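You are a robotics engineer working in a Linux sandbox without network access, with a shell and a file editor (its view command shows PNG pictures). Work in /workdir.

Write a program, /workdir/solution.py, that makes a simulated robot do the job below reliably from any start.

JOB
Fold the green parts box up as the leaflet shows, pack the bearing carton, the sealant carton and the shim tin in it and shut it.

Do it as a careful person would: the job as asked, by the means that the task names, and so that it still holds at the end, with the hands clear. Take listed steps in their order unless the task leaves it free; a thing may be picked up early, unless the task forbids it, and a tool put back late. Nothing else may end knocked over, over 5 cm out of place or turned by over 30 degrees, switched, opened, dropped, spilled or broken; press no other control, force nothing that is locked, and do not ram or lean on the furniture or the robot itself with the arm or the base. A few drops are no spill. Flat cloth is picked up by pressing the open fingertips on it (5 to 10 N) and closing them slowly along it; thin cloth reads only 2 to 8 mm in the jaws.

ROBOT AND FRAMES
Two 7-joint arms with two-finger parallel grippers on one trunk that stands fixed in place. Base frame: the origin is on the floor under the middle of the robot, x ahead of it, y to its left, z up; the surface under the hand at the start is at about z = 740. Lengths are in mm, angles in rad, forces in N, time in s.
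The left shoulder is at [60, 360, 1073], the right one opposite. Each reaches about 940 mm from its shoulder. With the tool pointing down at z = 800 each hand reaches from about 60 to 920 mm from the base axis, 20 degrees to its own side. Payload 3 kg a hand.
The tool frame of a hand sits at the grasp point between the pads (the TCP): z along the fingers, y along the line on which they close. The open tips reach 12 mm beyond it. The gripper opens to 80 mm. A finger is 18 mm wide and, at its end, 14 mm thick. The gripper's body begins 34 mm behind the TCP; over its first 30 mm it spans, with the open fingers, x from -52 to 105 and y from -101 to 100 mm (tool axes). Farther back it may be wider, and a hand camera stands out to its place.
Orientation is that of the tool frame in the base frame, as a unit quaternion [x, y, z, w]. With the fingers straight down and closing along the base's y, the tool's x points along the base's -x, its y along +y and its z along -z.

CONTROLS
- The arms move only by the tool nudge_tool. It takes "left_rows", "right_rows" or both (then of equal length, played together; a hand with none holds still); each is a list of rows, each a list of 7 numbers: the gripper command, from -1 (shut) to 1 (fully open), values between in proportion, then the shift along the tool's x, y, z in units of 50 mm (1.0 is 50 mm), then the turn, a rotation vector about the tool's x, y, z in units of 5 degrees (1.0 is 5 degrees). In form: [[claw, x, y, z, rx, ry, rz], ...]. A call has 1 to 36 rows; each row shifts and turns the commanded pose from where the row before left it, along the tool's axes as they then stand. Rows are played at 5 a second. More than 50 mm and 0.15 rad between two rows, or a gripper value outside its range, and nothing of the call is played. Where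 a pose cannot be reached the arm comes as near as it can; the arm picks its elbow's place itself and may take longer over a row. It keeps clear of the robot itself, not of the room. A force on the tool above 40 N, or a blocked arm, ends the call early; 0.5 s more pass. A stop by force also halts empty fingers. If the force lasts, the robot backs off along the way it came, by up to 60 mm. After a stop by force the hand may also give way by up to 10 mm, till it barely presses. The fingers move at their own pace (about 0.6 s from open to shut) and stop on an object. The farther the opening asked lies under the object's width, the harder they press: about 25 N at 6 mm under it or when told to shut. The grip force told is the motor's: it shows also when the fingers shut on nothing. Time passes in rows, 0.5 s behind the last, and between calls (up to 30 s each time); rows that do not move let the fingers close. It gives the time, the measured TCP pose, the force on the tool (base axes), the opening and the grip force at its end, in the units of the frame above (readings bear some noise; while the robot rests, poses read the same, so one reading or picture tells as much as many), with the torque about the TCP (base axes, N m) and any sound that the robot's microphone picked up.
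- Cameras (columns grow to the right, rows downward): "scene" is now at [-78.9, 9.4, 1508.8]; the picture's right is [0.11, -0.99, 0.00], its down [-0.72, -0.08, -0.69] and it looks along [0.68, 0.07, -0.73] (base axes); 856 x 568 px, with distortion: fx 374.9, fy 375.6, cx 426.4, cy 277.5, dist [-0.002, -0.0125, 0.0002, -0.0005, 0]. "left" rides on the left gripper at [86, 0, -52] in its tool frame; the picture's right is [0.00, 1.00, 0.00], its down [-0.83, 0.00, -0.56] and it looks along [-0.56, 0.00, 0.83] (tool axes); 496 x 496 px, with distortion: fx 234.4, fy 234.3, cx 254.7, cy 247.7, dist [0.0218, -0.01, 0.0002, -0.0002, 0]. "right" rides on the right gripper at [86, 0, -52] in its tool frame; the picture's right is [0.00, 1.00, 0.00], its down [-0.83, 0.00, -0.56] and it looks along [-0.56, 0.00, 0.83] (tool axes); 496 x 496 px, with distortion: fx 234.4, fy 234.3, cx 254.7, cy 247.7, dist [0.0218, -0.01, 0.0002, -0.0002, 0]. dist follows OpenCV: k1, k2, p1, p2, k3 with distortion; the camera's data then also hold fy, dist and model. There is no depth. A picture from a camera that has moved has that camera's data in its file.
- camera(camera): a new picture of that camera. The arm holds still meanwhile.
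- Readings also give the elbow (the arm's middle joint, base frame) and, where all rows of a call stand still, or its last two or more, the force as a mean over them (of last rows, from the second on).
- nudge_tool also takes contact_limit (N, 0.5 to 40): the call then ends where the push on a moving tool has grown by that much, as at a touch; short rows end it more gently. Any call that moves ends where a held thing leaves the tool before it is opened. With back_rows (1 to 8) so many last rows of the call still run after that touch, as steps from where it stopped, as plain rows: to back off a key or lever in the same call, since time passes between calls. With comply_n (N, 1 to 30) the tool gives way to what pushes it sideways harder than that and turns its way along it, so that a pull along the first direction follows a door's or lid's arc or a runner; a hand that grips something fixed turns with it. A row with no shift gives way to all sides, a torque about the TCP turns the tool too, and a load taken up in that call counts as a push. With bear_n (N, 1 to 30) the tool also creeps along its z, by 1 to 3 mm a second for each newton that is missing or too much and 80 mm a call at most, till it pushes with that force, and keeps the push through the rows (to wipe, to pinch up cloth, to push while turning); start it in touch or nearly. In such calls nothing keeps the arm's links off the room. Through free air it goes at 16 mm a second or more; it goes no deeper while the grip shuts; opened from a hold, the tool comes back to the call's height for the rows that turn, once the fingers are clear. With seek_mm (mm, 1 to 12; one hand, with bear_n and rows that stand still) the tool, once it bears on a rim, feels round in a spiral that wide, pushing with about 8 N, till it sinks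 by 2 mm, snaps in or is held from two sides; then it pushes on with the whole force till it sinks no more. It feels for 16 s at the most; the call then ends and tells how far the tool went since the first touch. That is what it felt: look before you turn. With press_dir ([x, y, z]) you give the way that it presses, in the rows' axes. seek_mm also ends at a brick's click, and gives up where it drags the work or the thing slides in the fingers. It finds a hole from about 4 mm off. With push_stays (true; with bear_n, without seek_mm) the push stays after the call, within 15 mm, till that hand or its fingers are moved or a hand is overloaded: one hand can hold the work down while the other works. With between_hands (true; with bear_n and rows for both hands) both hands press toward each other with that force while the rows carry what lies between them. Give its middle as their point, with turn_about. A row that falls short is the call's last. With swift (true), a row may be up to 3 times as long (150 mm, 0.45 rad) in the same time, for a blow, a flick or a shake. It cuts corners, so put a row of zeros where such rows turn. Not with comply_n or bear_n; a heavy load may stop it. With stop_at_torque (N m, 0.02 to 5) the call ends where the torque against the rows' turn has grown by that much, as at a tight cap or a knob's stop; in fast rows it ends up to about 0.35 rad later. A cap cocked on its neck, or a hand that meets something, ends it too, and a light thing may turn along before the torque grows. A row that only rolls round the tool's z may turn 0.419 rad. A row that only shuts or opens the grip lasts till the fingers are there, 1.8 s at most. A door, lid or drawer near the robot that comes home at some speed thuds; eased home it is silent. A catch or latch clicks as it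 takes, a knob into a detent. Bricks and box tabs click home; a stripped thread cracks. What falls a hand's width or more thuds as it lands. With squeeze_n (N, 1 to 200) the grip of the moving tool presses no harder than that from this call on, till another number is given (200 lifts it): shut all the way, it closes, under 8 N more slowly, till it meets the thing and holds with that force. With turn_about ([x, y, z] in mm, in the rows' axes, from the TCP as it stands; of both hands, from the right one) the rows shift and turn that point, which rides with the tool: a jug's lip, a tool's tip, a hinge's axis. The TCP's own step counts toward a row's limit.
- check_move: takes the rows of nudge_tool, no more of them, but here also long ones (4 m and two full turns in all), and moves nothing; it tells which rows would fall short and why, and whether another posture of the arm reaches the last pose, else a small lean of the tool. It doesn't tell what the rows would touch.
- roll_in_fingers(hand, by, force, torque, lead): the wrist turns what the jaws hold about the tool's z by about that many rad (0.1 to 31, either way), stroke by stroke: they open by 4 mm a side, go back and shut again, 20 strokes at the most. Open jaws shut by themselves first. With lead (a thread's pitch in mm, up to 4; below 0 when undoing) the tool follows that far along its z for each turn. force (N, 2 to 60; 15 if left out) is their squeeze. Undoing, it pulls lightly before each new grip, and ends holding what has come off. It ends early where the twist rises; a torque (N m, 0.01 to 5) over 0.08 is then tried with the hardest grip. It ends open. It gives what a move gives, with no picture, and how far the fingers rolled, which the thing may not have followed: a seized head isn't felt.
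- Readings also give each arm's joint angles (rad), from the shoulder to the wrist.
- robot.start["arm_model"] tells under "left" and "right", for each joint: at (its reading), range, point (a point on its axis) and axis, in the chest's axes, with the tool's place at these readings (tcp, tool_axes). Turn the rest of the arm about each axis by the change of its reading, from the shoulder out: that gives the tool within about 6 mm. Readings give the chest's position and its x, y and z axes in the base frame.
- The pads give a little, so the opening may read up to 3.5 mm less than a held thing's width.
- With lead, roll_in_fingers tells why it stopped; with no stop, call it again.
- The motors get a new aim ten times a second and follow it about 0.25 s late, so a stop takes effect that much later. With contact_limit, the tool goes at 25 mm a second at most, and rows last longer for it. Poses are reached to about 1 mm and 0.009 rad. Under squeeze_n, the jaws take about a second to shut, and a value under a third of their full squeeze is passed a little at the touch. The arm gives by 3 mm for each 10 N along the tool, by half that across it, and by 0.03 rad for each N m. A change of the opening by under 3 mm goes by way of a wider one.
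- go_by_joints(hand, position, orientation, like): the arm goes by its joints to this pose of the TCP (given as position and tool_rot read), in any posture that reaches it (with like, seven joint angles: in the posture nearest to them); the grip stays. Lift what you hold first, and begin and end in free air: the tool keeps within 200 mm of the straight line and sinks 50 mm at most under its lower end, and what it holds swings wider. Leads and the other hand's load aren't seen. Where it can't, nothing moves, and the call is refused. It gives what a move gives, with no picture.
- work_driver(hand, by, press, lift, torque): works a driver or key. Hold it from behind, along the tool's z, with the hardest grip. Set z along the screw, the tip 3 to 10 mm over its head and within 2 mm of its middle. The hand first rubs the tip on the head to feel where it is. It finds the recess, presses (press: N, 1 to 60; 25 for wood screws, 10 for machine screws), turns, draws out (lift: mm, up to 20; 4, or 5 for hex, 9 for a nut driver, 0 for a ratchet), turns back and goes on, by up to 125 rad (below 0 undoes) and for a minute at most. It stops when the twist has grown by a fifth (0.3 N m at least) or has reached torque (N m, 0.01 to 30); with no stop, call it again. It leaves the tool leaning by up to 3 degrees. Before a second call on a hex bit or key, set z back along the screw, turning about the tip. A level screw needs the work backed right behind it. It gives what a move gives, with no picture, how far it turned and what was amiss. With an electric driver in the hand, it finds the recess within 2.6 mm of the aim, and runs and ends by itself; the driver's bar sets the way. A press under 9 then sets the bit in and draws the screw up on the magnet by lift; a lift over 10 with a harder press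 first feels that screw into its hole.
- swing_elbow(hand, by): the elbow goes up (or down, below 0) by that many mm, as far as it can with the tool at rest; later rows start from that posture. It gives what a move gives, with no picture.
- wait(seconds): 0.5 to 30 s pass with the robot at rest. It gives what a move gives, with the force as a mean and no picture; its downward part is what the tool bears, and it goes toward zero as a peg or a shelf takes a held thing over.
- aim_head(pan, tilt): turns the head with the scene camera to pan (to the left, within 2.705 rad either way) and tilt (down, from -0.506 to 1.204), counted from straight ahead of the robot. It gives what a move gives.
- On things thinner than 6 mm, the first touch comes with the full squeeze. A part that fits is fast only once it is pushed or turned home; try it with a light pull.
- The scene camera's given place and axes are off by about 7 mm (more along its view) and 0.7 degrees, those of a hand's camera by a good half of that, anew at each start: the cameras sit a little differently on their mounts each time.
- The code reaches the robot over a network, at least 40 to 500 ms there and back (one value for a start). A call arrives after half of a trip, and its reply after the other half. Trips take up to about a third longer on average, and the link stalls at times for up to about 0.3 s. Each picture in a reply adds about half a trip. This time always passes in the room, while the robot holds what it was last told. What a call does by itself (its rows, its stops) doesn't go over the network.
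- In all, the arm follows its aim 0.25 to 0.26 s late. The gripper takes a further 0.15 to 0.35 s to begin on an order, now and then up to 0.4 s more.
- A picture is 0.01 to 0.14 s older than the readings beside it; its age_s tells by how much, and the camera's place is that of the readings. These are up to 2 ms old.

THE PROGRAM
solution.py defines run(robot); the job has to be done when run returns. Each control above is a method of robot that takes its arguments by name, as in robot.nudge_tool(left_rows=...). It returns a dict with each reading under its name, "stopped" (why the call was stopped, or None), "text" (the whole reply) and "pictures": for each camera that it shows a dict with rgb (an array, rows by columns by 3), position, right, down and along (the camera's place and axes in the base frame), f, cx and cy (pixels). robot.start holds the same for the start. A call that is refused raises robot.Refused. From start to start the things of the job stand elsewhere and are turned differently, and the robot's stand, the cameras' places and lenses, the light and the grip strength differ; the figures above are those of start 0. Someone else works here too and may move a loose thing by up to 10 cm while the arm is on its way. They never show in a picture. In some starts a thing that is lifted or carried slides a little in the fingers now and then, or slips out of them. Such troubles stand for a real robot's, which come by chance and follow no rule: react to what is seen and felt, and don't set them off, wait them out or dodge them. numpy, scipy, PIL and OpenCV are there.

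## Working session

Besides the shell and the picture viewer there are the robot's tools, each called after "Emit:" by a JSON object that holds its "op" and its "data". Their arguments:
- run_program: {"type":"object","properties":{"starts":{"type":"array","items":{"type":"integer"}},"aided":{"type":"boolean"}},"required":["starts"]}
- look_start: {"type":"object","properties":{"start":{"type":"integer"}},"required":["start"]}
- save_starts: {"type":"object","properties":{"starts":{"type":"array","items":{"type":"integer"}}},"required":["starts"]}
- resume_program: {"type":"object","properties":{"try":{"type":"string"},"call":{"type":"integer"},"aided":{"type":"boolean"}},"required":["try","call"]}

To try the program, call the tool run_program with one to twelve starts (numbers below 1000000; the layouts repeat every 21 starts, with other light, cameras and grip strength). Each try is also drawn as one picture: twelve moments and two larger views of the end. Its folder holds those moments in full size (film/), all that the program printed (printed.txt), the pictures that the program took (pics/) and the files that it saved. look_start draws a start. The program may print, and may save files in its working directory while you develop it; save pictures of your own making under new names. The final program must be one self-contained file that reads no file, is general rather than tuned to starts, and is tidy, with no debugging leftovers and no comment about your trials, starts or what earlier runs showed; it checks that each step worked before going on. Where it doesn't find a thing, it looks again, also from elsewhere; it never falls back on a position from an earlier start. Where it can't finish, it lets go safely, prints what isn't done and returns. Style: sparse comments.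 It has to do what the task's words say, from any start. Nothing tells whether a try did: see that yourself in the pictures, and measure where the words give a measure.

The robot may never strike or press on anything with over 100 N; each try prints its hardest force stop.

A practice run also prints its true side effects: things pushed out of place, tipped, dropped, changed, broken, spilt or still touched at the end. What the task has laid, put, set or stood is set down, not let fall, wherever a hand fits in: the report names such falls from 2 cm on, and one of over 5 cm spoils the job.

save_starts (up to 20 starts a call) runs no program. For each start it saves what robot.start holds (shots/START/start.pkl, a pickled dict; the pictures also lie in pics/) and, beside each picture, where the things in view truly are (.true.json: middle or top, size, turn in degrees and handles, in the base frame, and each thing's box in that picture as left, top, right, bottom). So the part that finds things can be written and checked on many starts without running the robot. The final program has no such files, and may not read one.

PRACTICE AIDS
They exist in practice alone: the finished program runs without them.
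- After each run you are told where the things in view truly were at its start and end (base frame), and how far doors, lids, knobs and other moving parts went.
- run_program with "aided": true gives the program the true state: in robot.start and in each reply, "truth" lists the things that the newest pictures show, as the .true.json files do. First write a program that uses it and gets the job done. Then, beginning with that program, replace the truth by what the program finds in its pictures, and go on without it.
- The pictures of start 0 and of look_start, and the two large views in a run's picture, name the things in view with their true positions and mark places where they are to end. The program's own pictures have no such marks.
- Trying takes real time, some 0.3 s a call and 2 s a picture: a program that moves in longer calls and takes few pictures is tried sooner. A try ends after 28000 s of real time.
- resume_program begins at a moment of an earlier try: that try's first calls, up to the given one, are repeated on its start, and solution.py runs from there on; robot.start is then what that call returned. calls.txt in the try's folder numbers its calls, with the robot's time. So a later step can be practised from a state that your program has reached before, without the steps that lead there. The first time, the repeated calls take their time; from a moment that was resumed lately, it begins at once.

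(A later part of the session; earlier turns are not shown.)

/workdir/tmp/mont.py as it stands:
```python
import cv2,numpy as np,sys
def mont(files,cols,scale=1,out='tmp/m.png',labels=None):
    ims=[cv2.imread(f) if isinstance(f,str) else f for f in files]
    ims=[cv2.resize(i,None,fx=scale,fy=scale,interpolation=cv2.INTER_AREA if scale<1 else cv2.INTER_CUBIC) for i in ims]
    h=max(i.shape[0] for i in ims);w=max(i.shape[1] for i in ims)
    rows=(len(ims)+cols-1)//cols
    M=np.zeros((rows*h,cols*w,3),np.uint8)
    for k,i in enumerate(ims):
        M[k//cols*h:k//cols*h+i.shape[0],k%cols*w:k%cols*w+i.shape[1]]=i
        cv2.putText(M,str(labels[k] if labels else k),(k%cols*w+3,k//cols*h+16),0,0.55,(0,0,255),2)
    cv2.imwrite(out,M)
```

Emit:
{"op": "run_program", "data": {"starts": [0], "aided": true}}

```text
start 0: the program ran to its end; ended at 20 s after 20 calls; force stops 0; side effects: none; picture: runs/002_start0/film.png
truly, at the start (base frame, mm): green parts box middle [683.0, 203.0, 741.0], turned -16.0 degrees; bearing carton middle [581.0, -30.0, 749.0], turned 120.0 degrees; green parts box inside top [684.0, 205.0, 743.0], turned -16.0 degrees; sealant carton middle [765.0, -95.0, 750.0], turned -109.0 degrees; shim tin middle [614.0, -155.0, 749.0], turned 31.0 degrees; green parts box left side middle [570.0, 235.0, 741.0], turned to 0.0 degrees (shut 90.0, open 0.0); green parts box left back ear middle [603.0, 353.0, 741.0], turned to 0.0 degrees (shut 90.0, open 0.0); green parts box left front ear middle [536.0, 118.0, 741.0], turned to -0.0 degrees (shut 90.0, open 0.0); green parts box inner wall middle [633.0, 28.0, 741.0], turned to -0.0 degrees (shut 90.0, open 0.0); green parts box back wall middle [717.0, 322.0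, 741.0], turned to -0.0 degrees (shut 90.0, open 0.0); green parts box left lid wing middle [647.0, 468.0, 741.0], turned to 0.0 degrees (shut 90.0, open 0.0); green parts box wall top middle [641.0, 56.0, 741.0], turned to -0.0 degrees (shut 90.0, open 0.0); green parts box front wall middle [649.0, 85.0, 741.0], turned to -0.0 degrees (shut 90.0, open 0.0); green parts box right front ear middle [763.0, 53.0, 741.0], turned to -0.0 degrees (shut 90.0, open 0.0); green parts box lid middle [749.0, 435.0, 741.0], turned to 0.0 degrees (shut 90.0, open 0.0); selector rail middle [664.0, -525.0, 759.0], turned -90.0 degrees
truly, at the end (base frame, mm): green parts box middle [683.0, 203.0, 741.0], turned -16.0 degrees; bearing carton middle [581.0, -30.0, 749.0], turned 120.0 degrees; green parts box inside top [684.0, 205.0, 743.0], turned -16.0 degrees; sealant carton middle [765.0, -95.0, 750.0], turned -109.0 degrees; shim tin middle [614.0, -155.0, 749.0], turned 31.0 degrees; green parts box front wall middle [649.0, 85.0, 741.0], turned to -0.0 degrees (shut 90.0, open 0.0); green parts box wall top middle [641.0, 56.0, 741.0], turned to -0.0 degrees (shut 90.0, open 0.0); green parts box right front ear middle [763.0, 53.0, 741.0], turned to -0.0 degrees (shut 90.0, open 0.0); green parts box inner wall middle [633.0, 28.0, 741.0], turned to -0.0 degrees (shut 90.0, open 0.0); green parts box right side middle [797.0, 171.0, 741.0], turned to 0.0 degrees (shut 90.0, open 0.0); green parts box left front ear middle [536.0, 118.0, 741.0], turned to -0.0 degrees (shut 90.0, open 0.0); green parts box left side middle [570.0, 235.0, 741.0], turned to 0.0 degrees (shut 90.0, open 0.0); green parts box back wall middle [717.0, 322.0, 741.0], turned to -0.0 degrees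 (shut 90.0, open 0.0); green parts box right back ear middle [830.0, 289.0, 741.0], turned to 0.0 degrees (shut 90.0, open 0.0); selector rail middle [576.0, -525.0, 759.0], turned -90.0 degrees; selector rail middle [620.0, -525.0, 759.0], turned -90.0 degrees
truly, parts that move: green parts box left side turns from 90 (shut) to 0 (open) degrees: 0 at the start, 0 to 0 on the way, 0 at the end; green parts box left back ear turns from 90 (shut) to 0 (open) degrees: 0 at the start, 0 to 0 on the way, 0 at the end; green parts box left front ear turns from 90 (shut) to 0 (open) degrees: -0 at the start, -0 to -0 on the way, -0 at the end; green parts box inner wall turns from 90 (shut) to 0 (open) degrees: -0 at the start, -0 to -0 on the way, -0 at the end; green parts box back wall turns from 90 (shut) to 0 (open) degrees: -0 at the start, -0 to -0 on the way, -0 at the end; green parts box left lid wing turns from 90 (shut) to 0 (open) degrees: 0 at the start, 0 to 0 on the way, 0 at the end; green parts box wall top turns from 90 (shut) to 0 (open) degrees: -0 at the start, -0 to -0 on the way, -0 at the end; green parts box front wall turns from 90 (shut) to 0 (open) degrees: -0 at the start, -0 to -0 on the way, -0 at the end
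0]
left_grip_width: 79.8
left_grasp_force: 0.1
left_joint angles: [0.201, 0.85, 0.316, 1.342, -0.005, 1.45, 0.469]
left_elbow: [336.8, 276.9, 1223.9]
right_position: [499.5, -399.9, 1049.5]
right_tool_rot: [0.0, 1.0, 0.0, 0.0]
right_force: [0.2, 0.3, -0.4]
right_ft_torque: [0.0, -0.03, 0.04]
right_grip_width: 80.0
right_grasp_force: 0.1
right_joint angles: [0.009, -0.295, -0.094, 2.449, -0.033, 0.988, -0.065]
right_elbow: [45.0, -368.5, 1398.7]
left joints allow a turn about the tool's z of: [4.538, -1.745]
chest position: [-0.1, 0.0, 1073.0]
chest axes: [[1.0, 0.0, 0.0], [0.0, 1.0, 0.0], [0.0, 0.0, 1.0]]
head pan, tilt: [0.11, 0.813]
[] ['stopped', 'text', 't', 'left_position', 'left_tool_rot', 'left_force', 'left_ft_torque', 'left_grip_width', 'left_grasp_force', 'left_joint angles', 'left_elbow', 'right_position', 'right_tool_rot', 'right_force', 'right_ft_torque', 'right_grip_width', 'right_grasp_force', 'right_joint angles', 'right_elbow', "left joints allow a turn about the tool's z of", 'chest position', 'chest axes', 'head pan, tilt', 'truth', 'pictures']
t: 19.7
left_position: [696.1, 60.6, 861.1]
left_tool_rot: [0.001, 0.966, -0.001, -0.258]
left_force: [0.3, 0.0, -0.2]
left_ft_torque: [-0.03, 0.01, 0.02]
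left_grip_width: 79.8
left_grasp_force: 0.0
left_joint angles: [0.305, 1.307, 0.258, 0.48, -0.037, 1.845, 0.433]
left_elbow: [361.3, 243.4, 1079.0]
left hand out of reach, approached as far as the arm can: row 3 (row 3: the arm is stretched; short by 24.0 mm and 0.0 rad)
right_position: [499.5, -399.9, 1049.5]
right_tool_rot: [0.0, 1.0, 0.0, 0.0]
right_force: [-0.8, 0.6, -0.1]
right_ft_torque: [-0.01, -0.02, 0.01]
right_grip_width: 80.0
right_grasp_force: 0.1
right_joint angles: [0.009, -0.295, -0.096, 2.449, -0.033, 0.988, -0.065]
right_elbow: [45.0, -368.5, 1398.7]
left joints allow a turn about the tool's z of: [4.189, -1.571]
chest position: [-0.1, 0.0, 1073.0]
chest axes: [[1.0, 0.0, 0.0], [0.0, 1.0, 0.0], [0.0, 0.0, 1.0]]
head pan, tilt: [0.11, 0.813]
[] ['stopped', 'text', 't', 'left_position', 'left_tool_rot', 'left_force', 'left_ft_torque', 'left_grip_width', 'left_grasp_force', 'left_joint angles', 'left_elbow', 'left hand out of reach, approached as far as the arm can', 'right_position', 'right_tool_rot', 'right_force', 'right_ft_torque', 'right_grip_width', 'right_grasp_force', 'right_joint angles', 'right_elbow', "left joints allow a turn about the tool's z of", 'chest position', 'chest axes', 'head pan, tilt', 'truth', 'pictures']
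```

```bash
cd /workdir; ls runs/002_start0 runs/002_start0/pics; cat runs/002_start0/calls.txt | cut -c1-200; cat > tmp/a.py <<'E'
import sys,glob; sys.path.insert(0,'tmp')
from mont import *
f=sorted(glob.glob('runs/002_start0/pics/*left.png'))
print(f)
mont(f[-9:-5],2,1.8)
mont(f[-5:],3,1.3,'tmp/m2.png')
E
python3 tmp/a.py
```

```text
runs/002_start0:
calls.txt
film
film.png
pics
printed.txt
solution.py

runs/002_start0/pics:
000_left.json
000_left.png
000_right.json
000_right.png
000_scene.json
000_scene.png
003_left.json
003_left.png
006_left.json
006_left.png
008_left.json
008_left.png
010_left.json
010_left.png
013_left.json
013_left.png
015_left.json
015_left.png
017_left.json
017_left.png
020_left.json
020_left.png
022_left.json
022_left.png
023_scene.json
023_scene.png
1 1.8 s nudge_tool
2 3.8 s nudge_tool
3 3.9 s camera
4 5.3 s nudge_tool
5 5.3 s camera
6 6.5 s nudge_tool
7 6.6 s camera
8 8.6 s nudge_tool
9 8.7 s camera
10 11.6 s nudge_tool
11 11.7 s camera
12 13.3 s nudge_tool
13 13.4 s camera
14 15.0 s nudge_tool
15 15.1 s camera
16 17.3 s nudge_tool
17 17.4 s camera
18 19.7 s nudge_tool
19 19.8 s camera
20 19.9 s camera
['runs/002_start0/pics/000_left.png', 'runs/002_start0/pics/003_left.png', 'runs/002_start0/pics/006_left.png', 'runs/002_start0/pics/008_left.png', 'runs/002_start0/pics/010_left.png', 'runs/002_start0/pics/013_left.png', 'runs/002_start0/pics/015_left.png', 'runs/002_start0/pics/017_left.png', 'runs/002_start0/pics/020_left.png', 'runs/002_start0/pics/022_left.png']
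```

View /workdir/tmp/m.png

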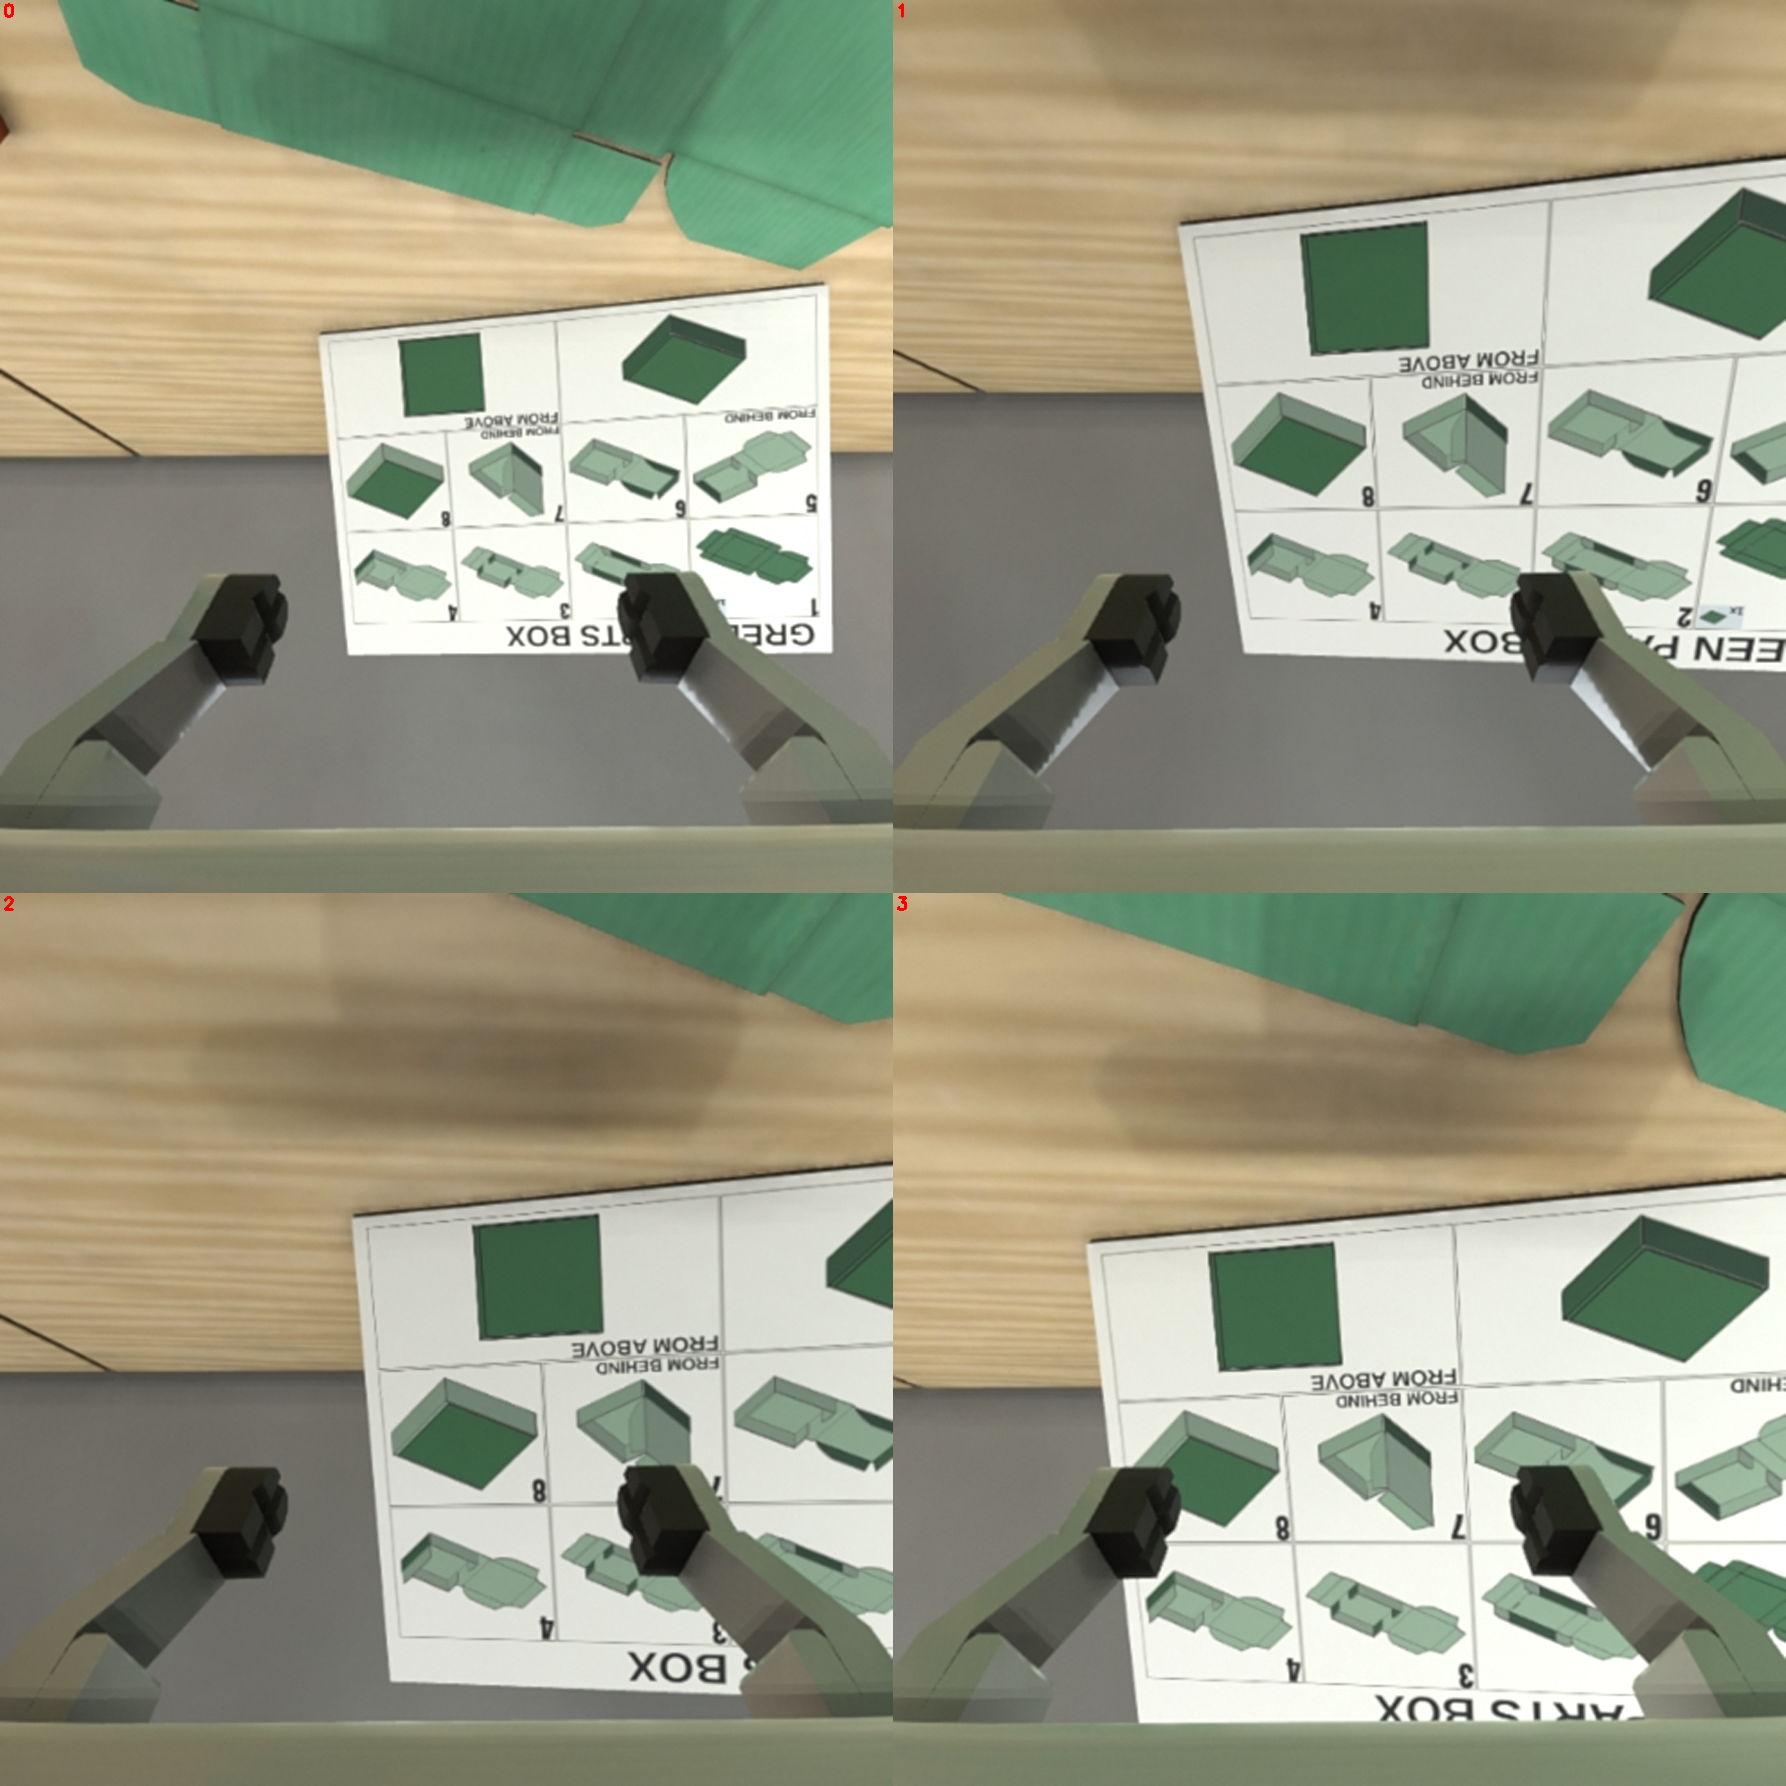

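View /workdir/tmp/m2.png

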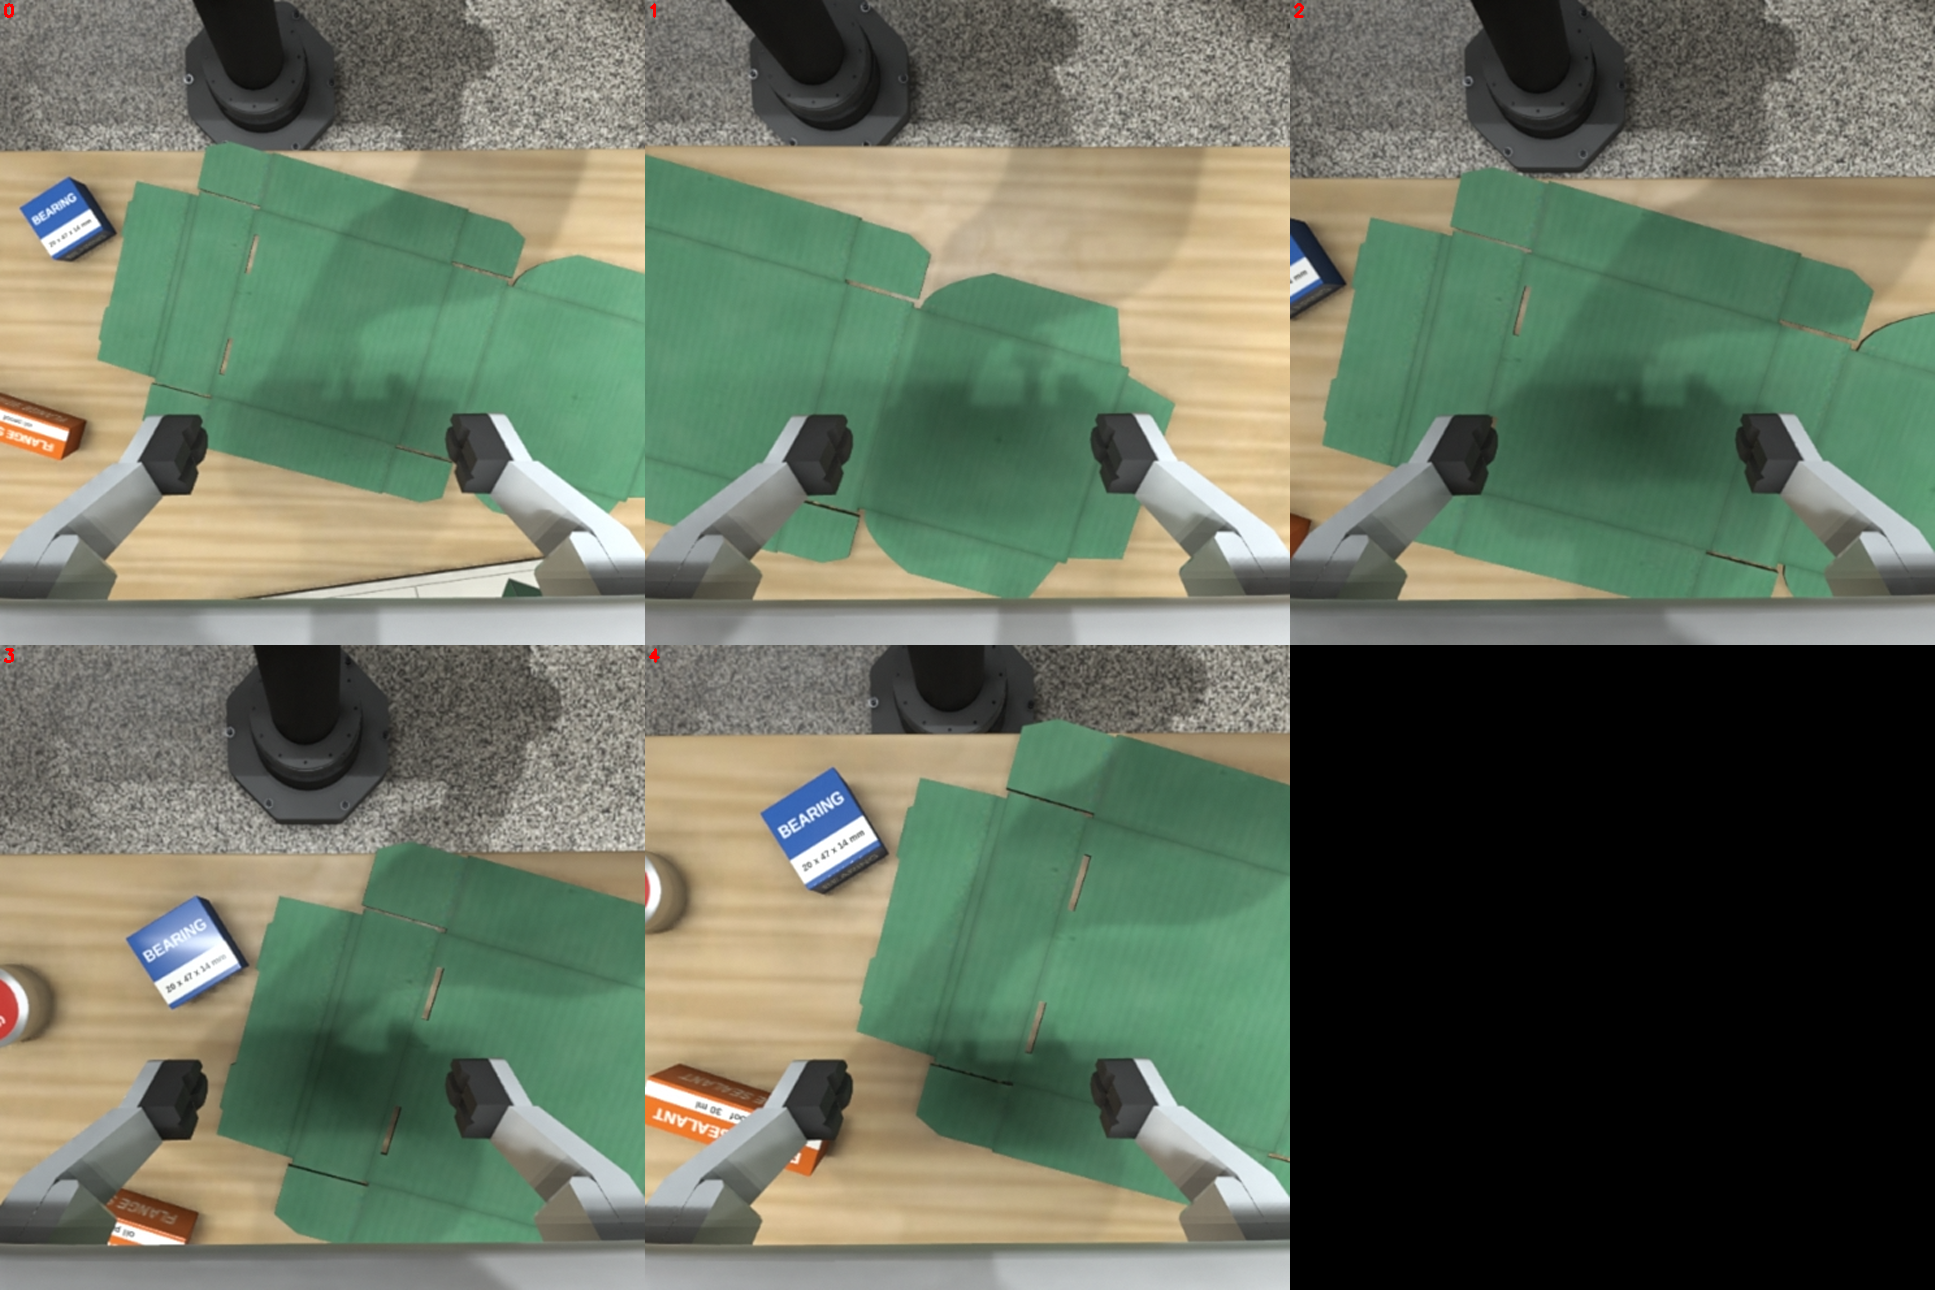

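```bash
cd /workdir; cat > tmp/a.py <<'E'
import sys,glob,json; sys.path.insert(0,'tmp')
from mont import *
a=cv2.imread('runs/002_start0/pics/006_left.png')[::-1,::-1][130:400,0:340]
b=cv2.imread('runs/002_start0/pics/010_left.png')[::-1,::-1][40:330,0:400]
mont([a,b],1,3.3)
def proj(c,P):
    d=P-np.array(c['position']); x=d@c['right']/(d@c['along']); y=d@c['down']/(d@c['along'])
    k1,k2,p1,p2,_=c['dist']; r=x*x+y*y; s=1+k1*r+k2*r*r
    return (c['f']*(x*s+2*p1*x*y+p2*(r+2*x*x))+c['cx']).astype(np.float32),(c['fy']*(y*s+p1*(r+2*y*y)+2*p2*x*y)+c['cy']).astype(np.float32)
ang=np.arctan2(-(347-53),-(724-640))+np.pi/2
print(np.degrees(ang))
S=2.5
out=[]
for n in ['013','015']:
    c=json.load(open(f'runs/002_start0/pics/{n}_left.json')); im=cv2.imread(f'runs/002_start0/pics/{n}_left.png')
    v,u=np.meshgrid(np.arange(-240,400,1/S),np.arange(-160,160,1/S))
    a=np.radians(-16.0)
    P=np.stack([683+u*np.cos(a)-v*np.sin(a),203+u*np.sin(a)+v*np.cos(a),743+0*u],-1)
    o=cv2.remap(im,*proj(c,P),cv2.INTER_CUBIC)
    for k in range(-200,400,50):
        for j in range(-150,160,50):
            cv2.drawMarker(o,(int((k+240)*S),int((j+160)*S)),(0,0,255),0,7); cv2.putText(o,f'{j},{k}',(int((k+240)*S)+3,int((j+160)*S)-3),0,0.3,(0,0,120))
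    out.append(o)
mont(out,1,1,'tmp/m2.png')
E
python3 tmp/a.py
```

```text
-15.945395900922861
```

View /workdir/tmp/m.png

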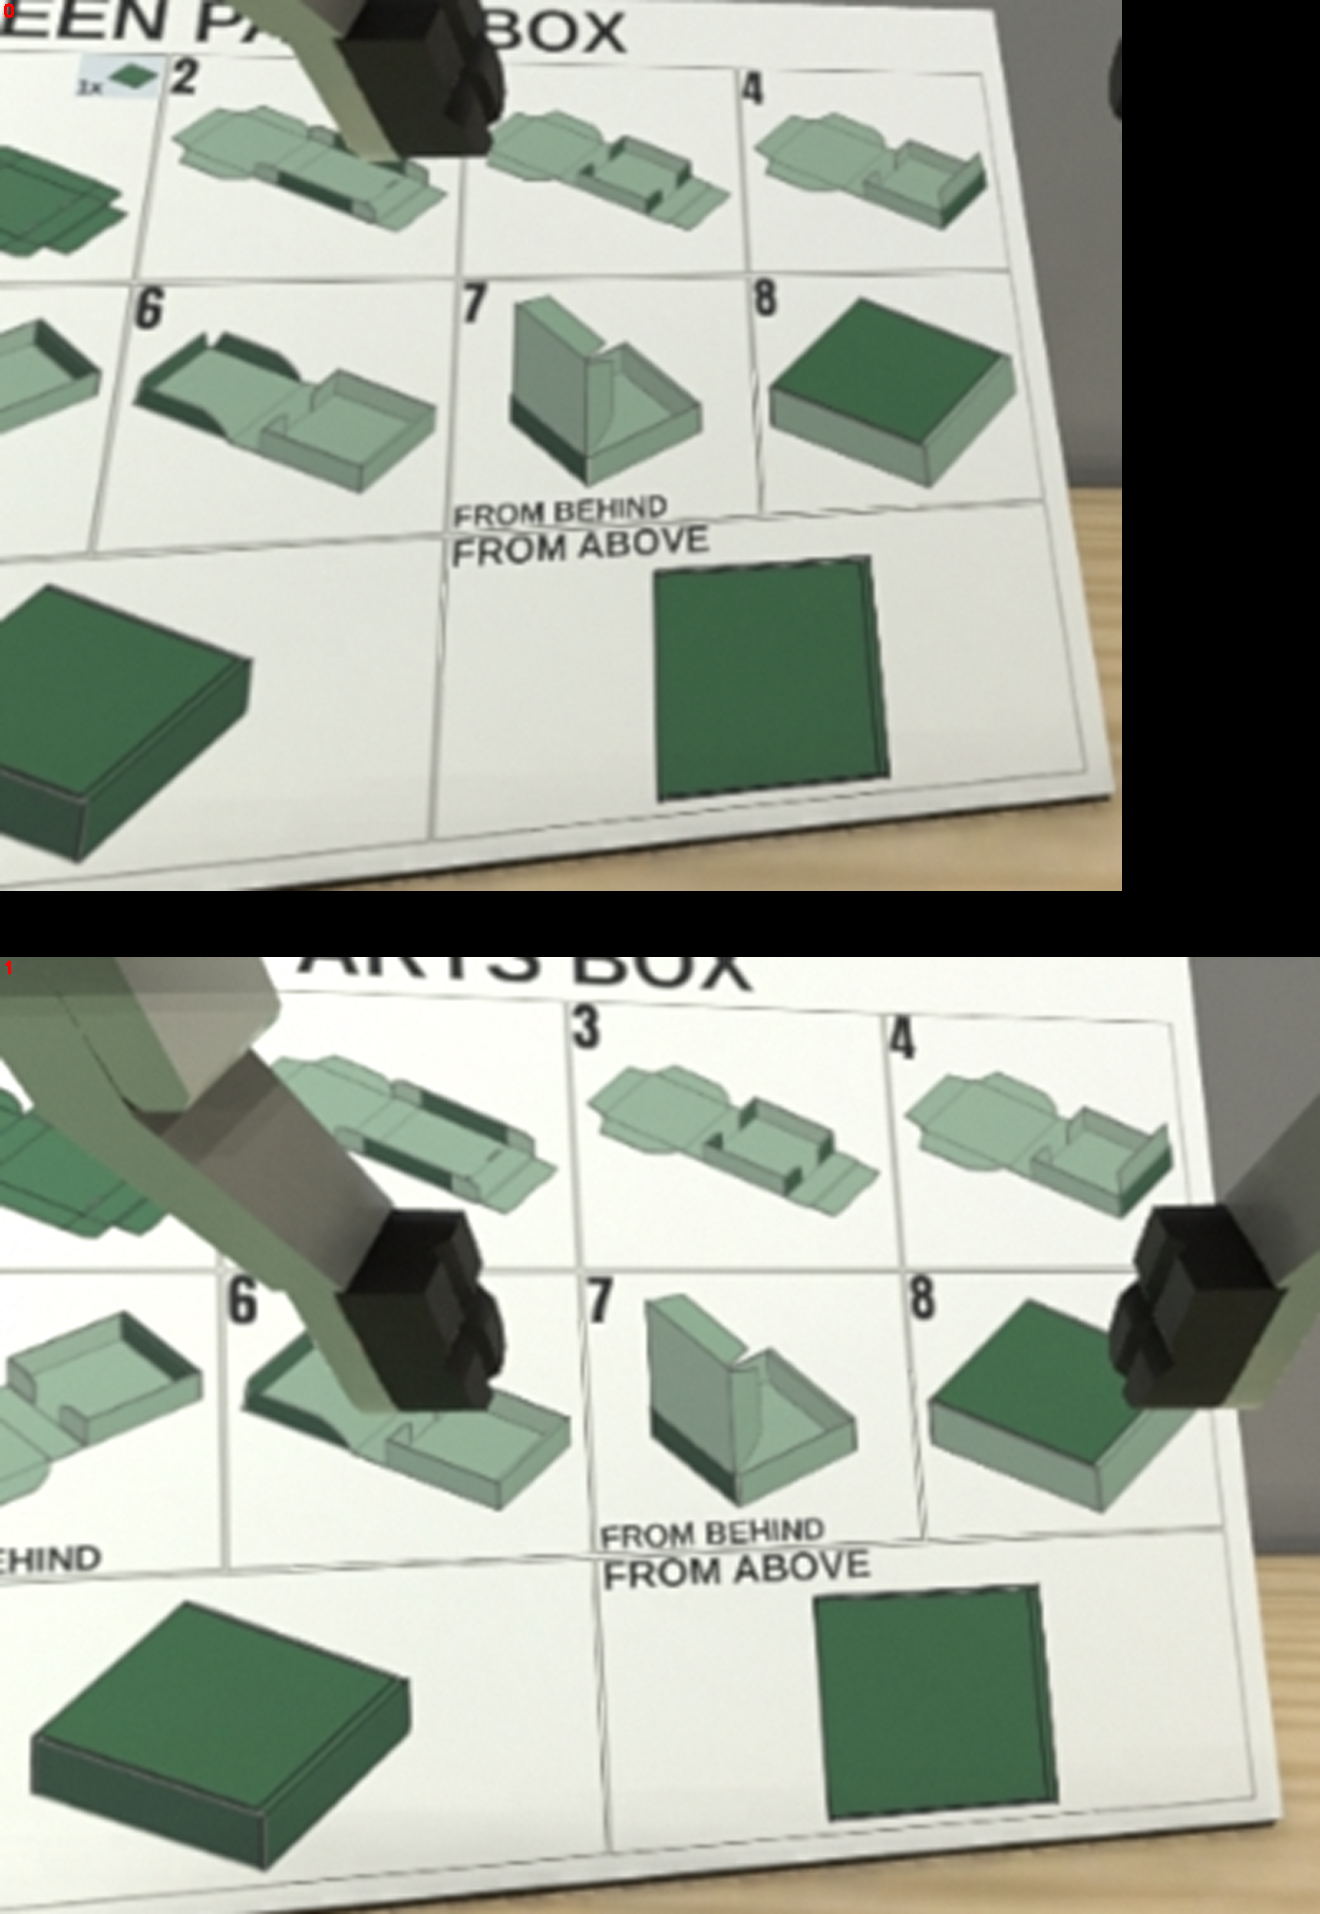

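View /workdir/tmp/m2.png

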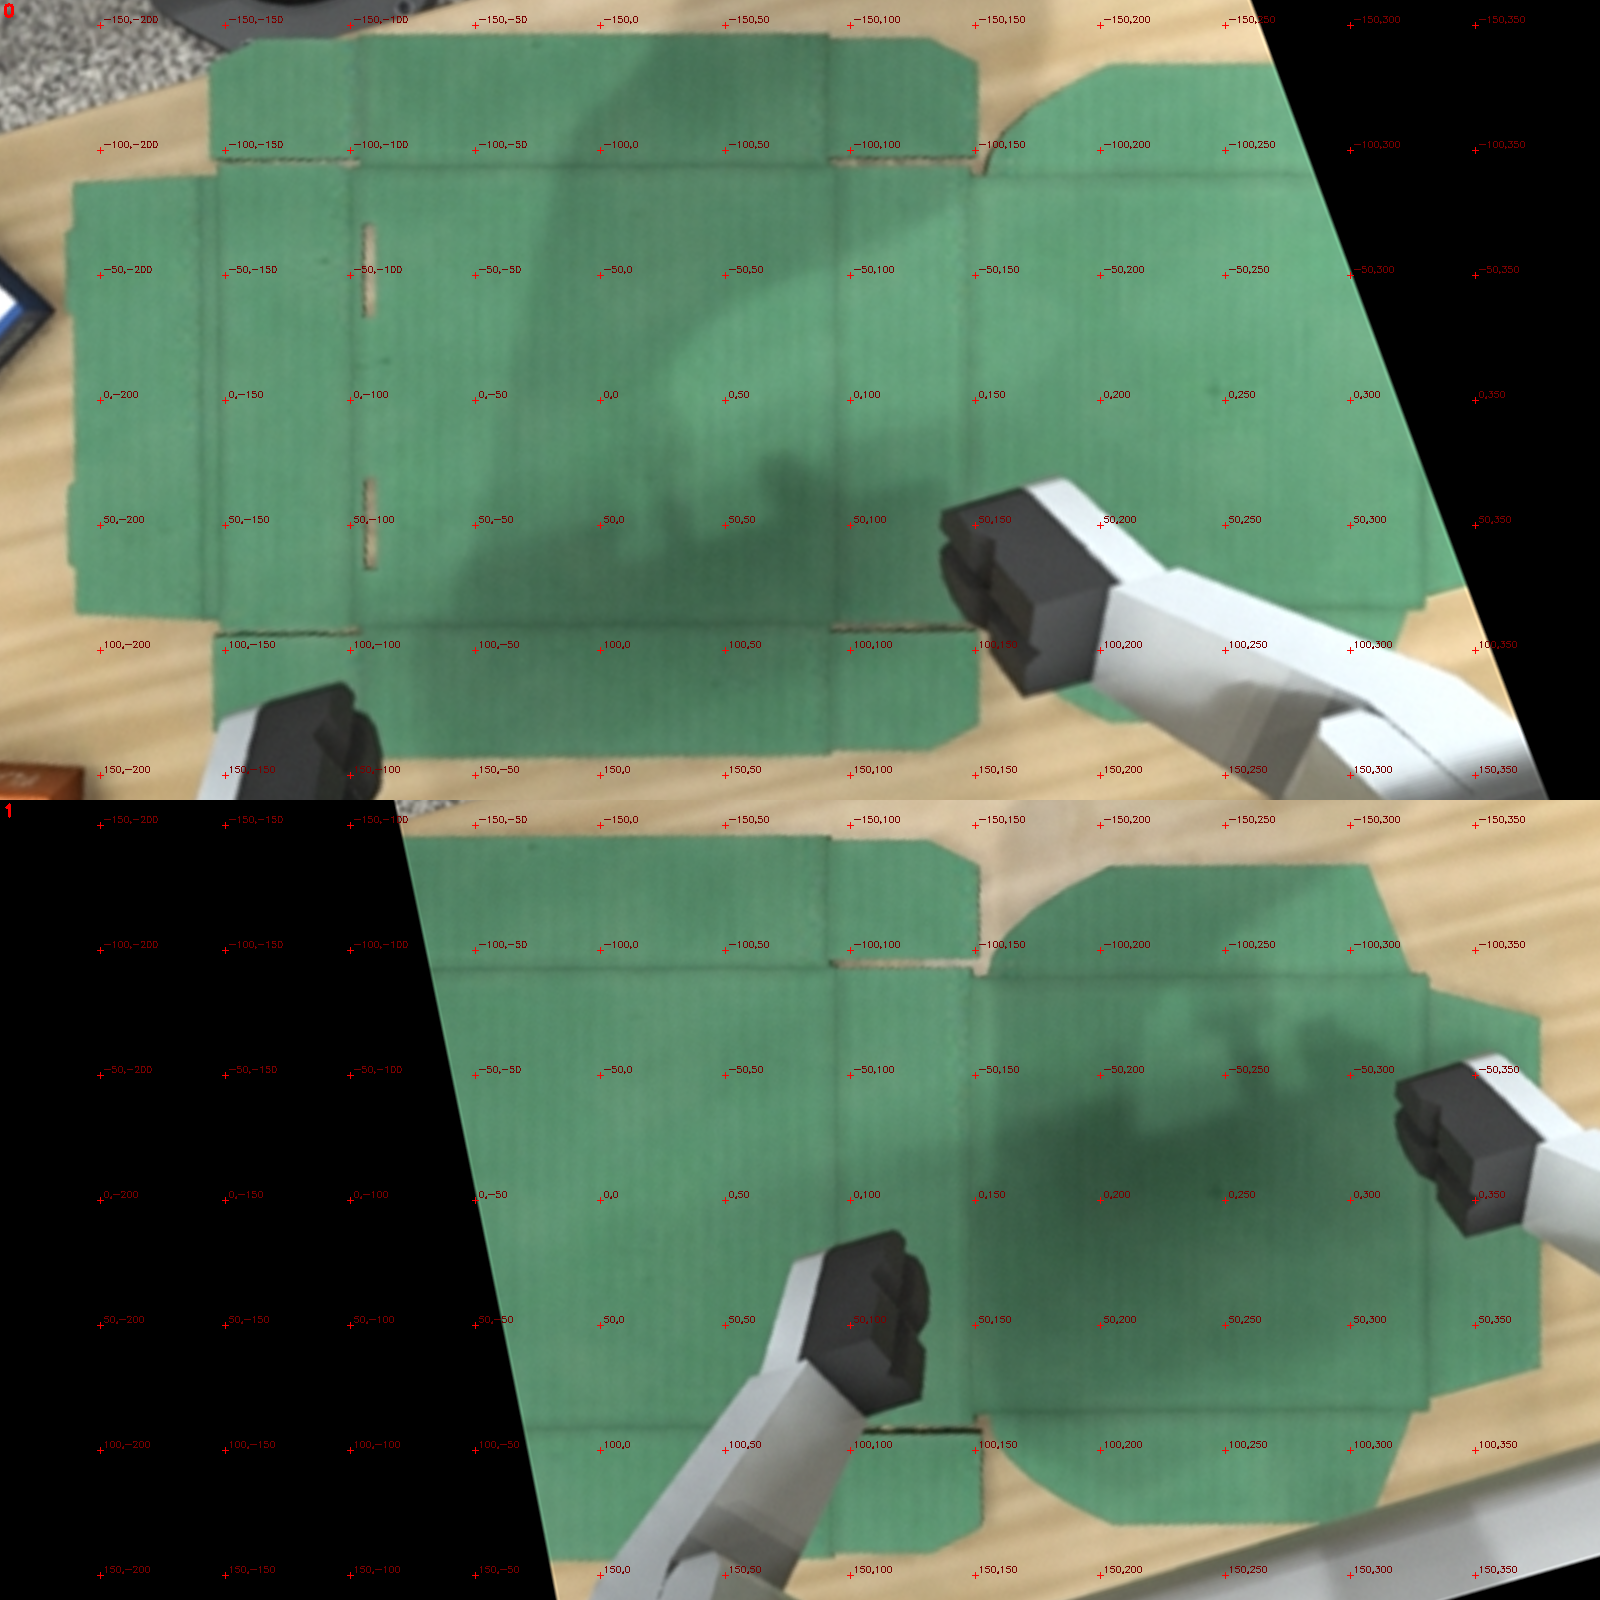

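```bash
cd /workdir
cat > tmp/lib0.py <<'E'
import numpy as np, cv2
from scipy.spatial.transform import Rotation as Rot
np.set_printoptions(precision=1,suppress=True,linewidth=200)
DOWN=Rot.from_quat([0,1,0,0])
def rx(a): return Rot.from_euler('x',a,degrees=True)
def ry(a): return Rot.from_euler('y',a,degrees=True)
def rz(a): return Rot.from_euler('z',a,degrees=True)
V=lambda *a: np.array(a,float)
class Bot:
    def __init__(s,robot):
        s.robot=robot; s.r=robot.start
        s.g={h:s.r[h+'_grip_width']/40-1 for h in('left','right')}
        s.g={h:float(np.clip(g,-1,1)) for h,g in s.g.items()}
    def pose(s,h): return np.array(s.r[h+'_position'],float),Rot.from_quat(s.r[h+'_tool_rot'])
    def force(s,h): return np.array(s.r[h+'_force'])
    def take(s,r):
        s.r=r
        known=('t:','left_','right_','chest','head','left joints','right joints')
        for l in r['text'].split('\n'):
            if not l.startswith(known): print('  !',l[:200])
        return r
    def play(s,step=40,**kw):
        paths={h:kw.pop(h) for h in('left','right') if h in kw}
        cur={h:s.pose(h) for h in paths}; rows={h:[] for h in paths}
        for k in range(len(next(iter(paths.values())))):
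            n=1
            for h in paths:
                p,R=paths[h][k][:2]
                n=max(n,int(np.ceil(np.linalg.norm(p-cur[h][0])/step-1e-6)),int(np.ceil((cur[h][1].inv()*R).magnitude()/0.14)))
            for h in paths:
                p,R=paths[h][k][:2]; p0,R0=cur[h]
                if len(paths[h][k])>2: s.g[h]=paths[h][k][2]/40-1
                rv=(R0.inv()*R).as_rotvec()
                for i in range(n):
                    Ri=R0*Rot.from_rotvec(rv*i/n)
                    rows[h].append([float(x) for x in (s.g[h],*(Ri.inv().apply((p-p0)/n)/50),*(rv/n/np.radians(5)))])
                cur[h]=(p,R)
        N=len(next(iter(rows.values())))
        for i in range(0,N,36):
            r=s.take(s.robot.nudge_tool(**{h+'_rows':rows[h][i:i+36] for h in rows},**kw))
            if r['stopped']: break
        return r
    def go(s,h,p,R=None,w=None,**kw):
        R=s.pose(h)[1] if R is None else R
        return s.play(**{h:[(V(*p),R) if w is None else (V(*p),R,w)]},**kw)
    def truth(s,cam='scene'):
        r=s.robot.camera(camera=cam); t=r.get('truth',[])
        if isinstance(t,dict): t=t['things']
        return {x['name'].replace('green parts box ',''):x for x in t}
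    def show(s,tag='',cam='scene'):
        T=s.truth(cam); b=T.get('green parts box',{})
        ab=lambda n:''.join(w[0] for w in n.split()).upper()
        print(tag,b.get('centre'),b.get('yaw'),b.get('tilt'),' '.join(f"{ab(n)}={t['now']:.0f}" for n,t in T.items() if abs(t.get('now',0))>0.6))
        return T
E
cat > tmp/e.py <<'E'
def run(robot):
    b=Bot(robot)
    # right hand horizontal-ish look at left fingers
    b.go('left',[520,60,950],rz(0)*DOWN,w=40)
    for p,R in [([520,-130,930],rz(-90)*ry(-50)*DOWN)]:
        pass
    b.go('right',[520,-150,1000],rz(90)*DOWN)
    b.go('right',[520,-110,1010],rz(90)*ry(-45)*DOWN); print(b.pose('right')[0])
    robot.camera(camera='right')
    b.go('left',[520,30,950],rz(-90)*DOWN,w=40); print(b.pose('left')[0])
    robot.camera(camera='right')
    b.go('left',[520,-20,950],rz(-90)*DOWN,w=40); print(b.pose('left')[0])
    robot.camera(camera='right')
    b.go('left',[520,-20,950],rz(-90)*DOWN,w=0); print(b.pose('left')[0])
    robot.camera(camera='right')
    b.go('left',[520,60,950],rz(-90)*DOWN,w=0)
    b.go('left',[520,60,950],rz(90)*DOWN,w=0);print(b.pose('left')[0])
    robot.camera(camera='right')
    b.go('right',[520,-300,1010],DOWN)
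    b.go('left',[640,200,790],DOWN,w=0)
    b.go('left',[640,200,740],contact_limit=3); print(b.pose('left')[0],b.force('left'))
    for k in range(3):
        b.take(robot.nudge_tool(left_rows=[[-1,0,0,0.02,0,0,0],[-1,0,0,0,0,0,0],[-1,0,0,0,0,0,0]])); print(b.pose('left')[0],b.force('left'))
    for k in range(3):
        b.take(robot.nudge_tool(left_rows=[[-1,0,0,0,0,0,0]]*3)); print(b.pose('left')[0],b.force('left'))
    b.take(robot.wait(seconds=2)); print(b.pose('left')[0],b.force('left'))
    b.go('left',[640,200,790],DOWN,w=80)
    b.go('left',[640,200,740],contact_limit=3); print(b.pose('left')[0],b.force('left'))
    b.go('left',[640,200,890],DOWN,w=80)
    print(robot.camera(camera='scene')['truth'][:2])
E
cat tmp/lib0.py tmp/e.py > solution.py
```

```text
(no output)
```

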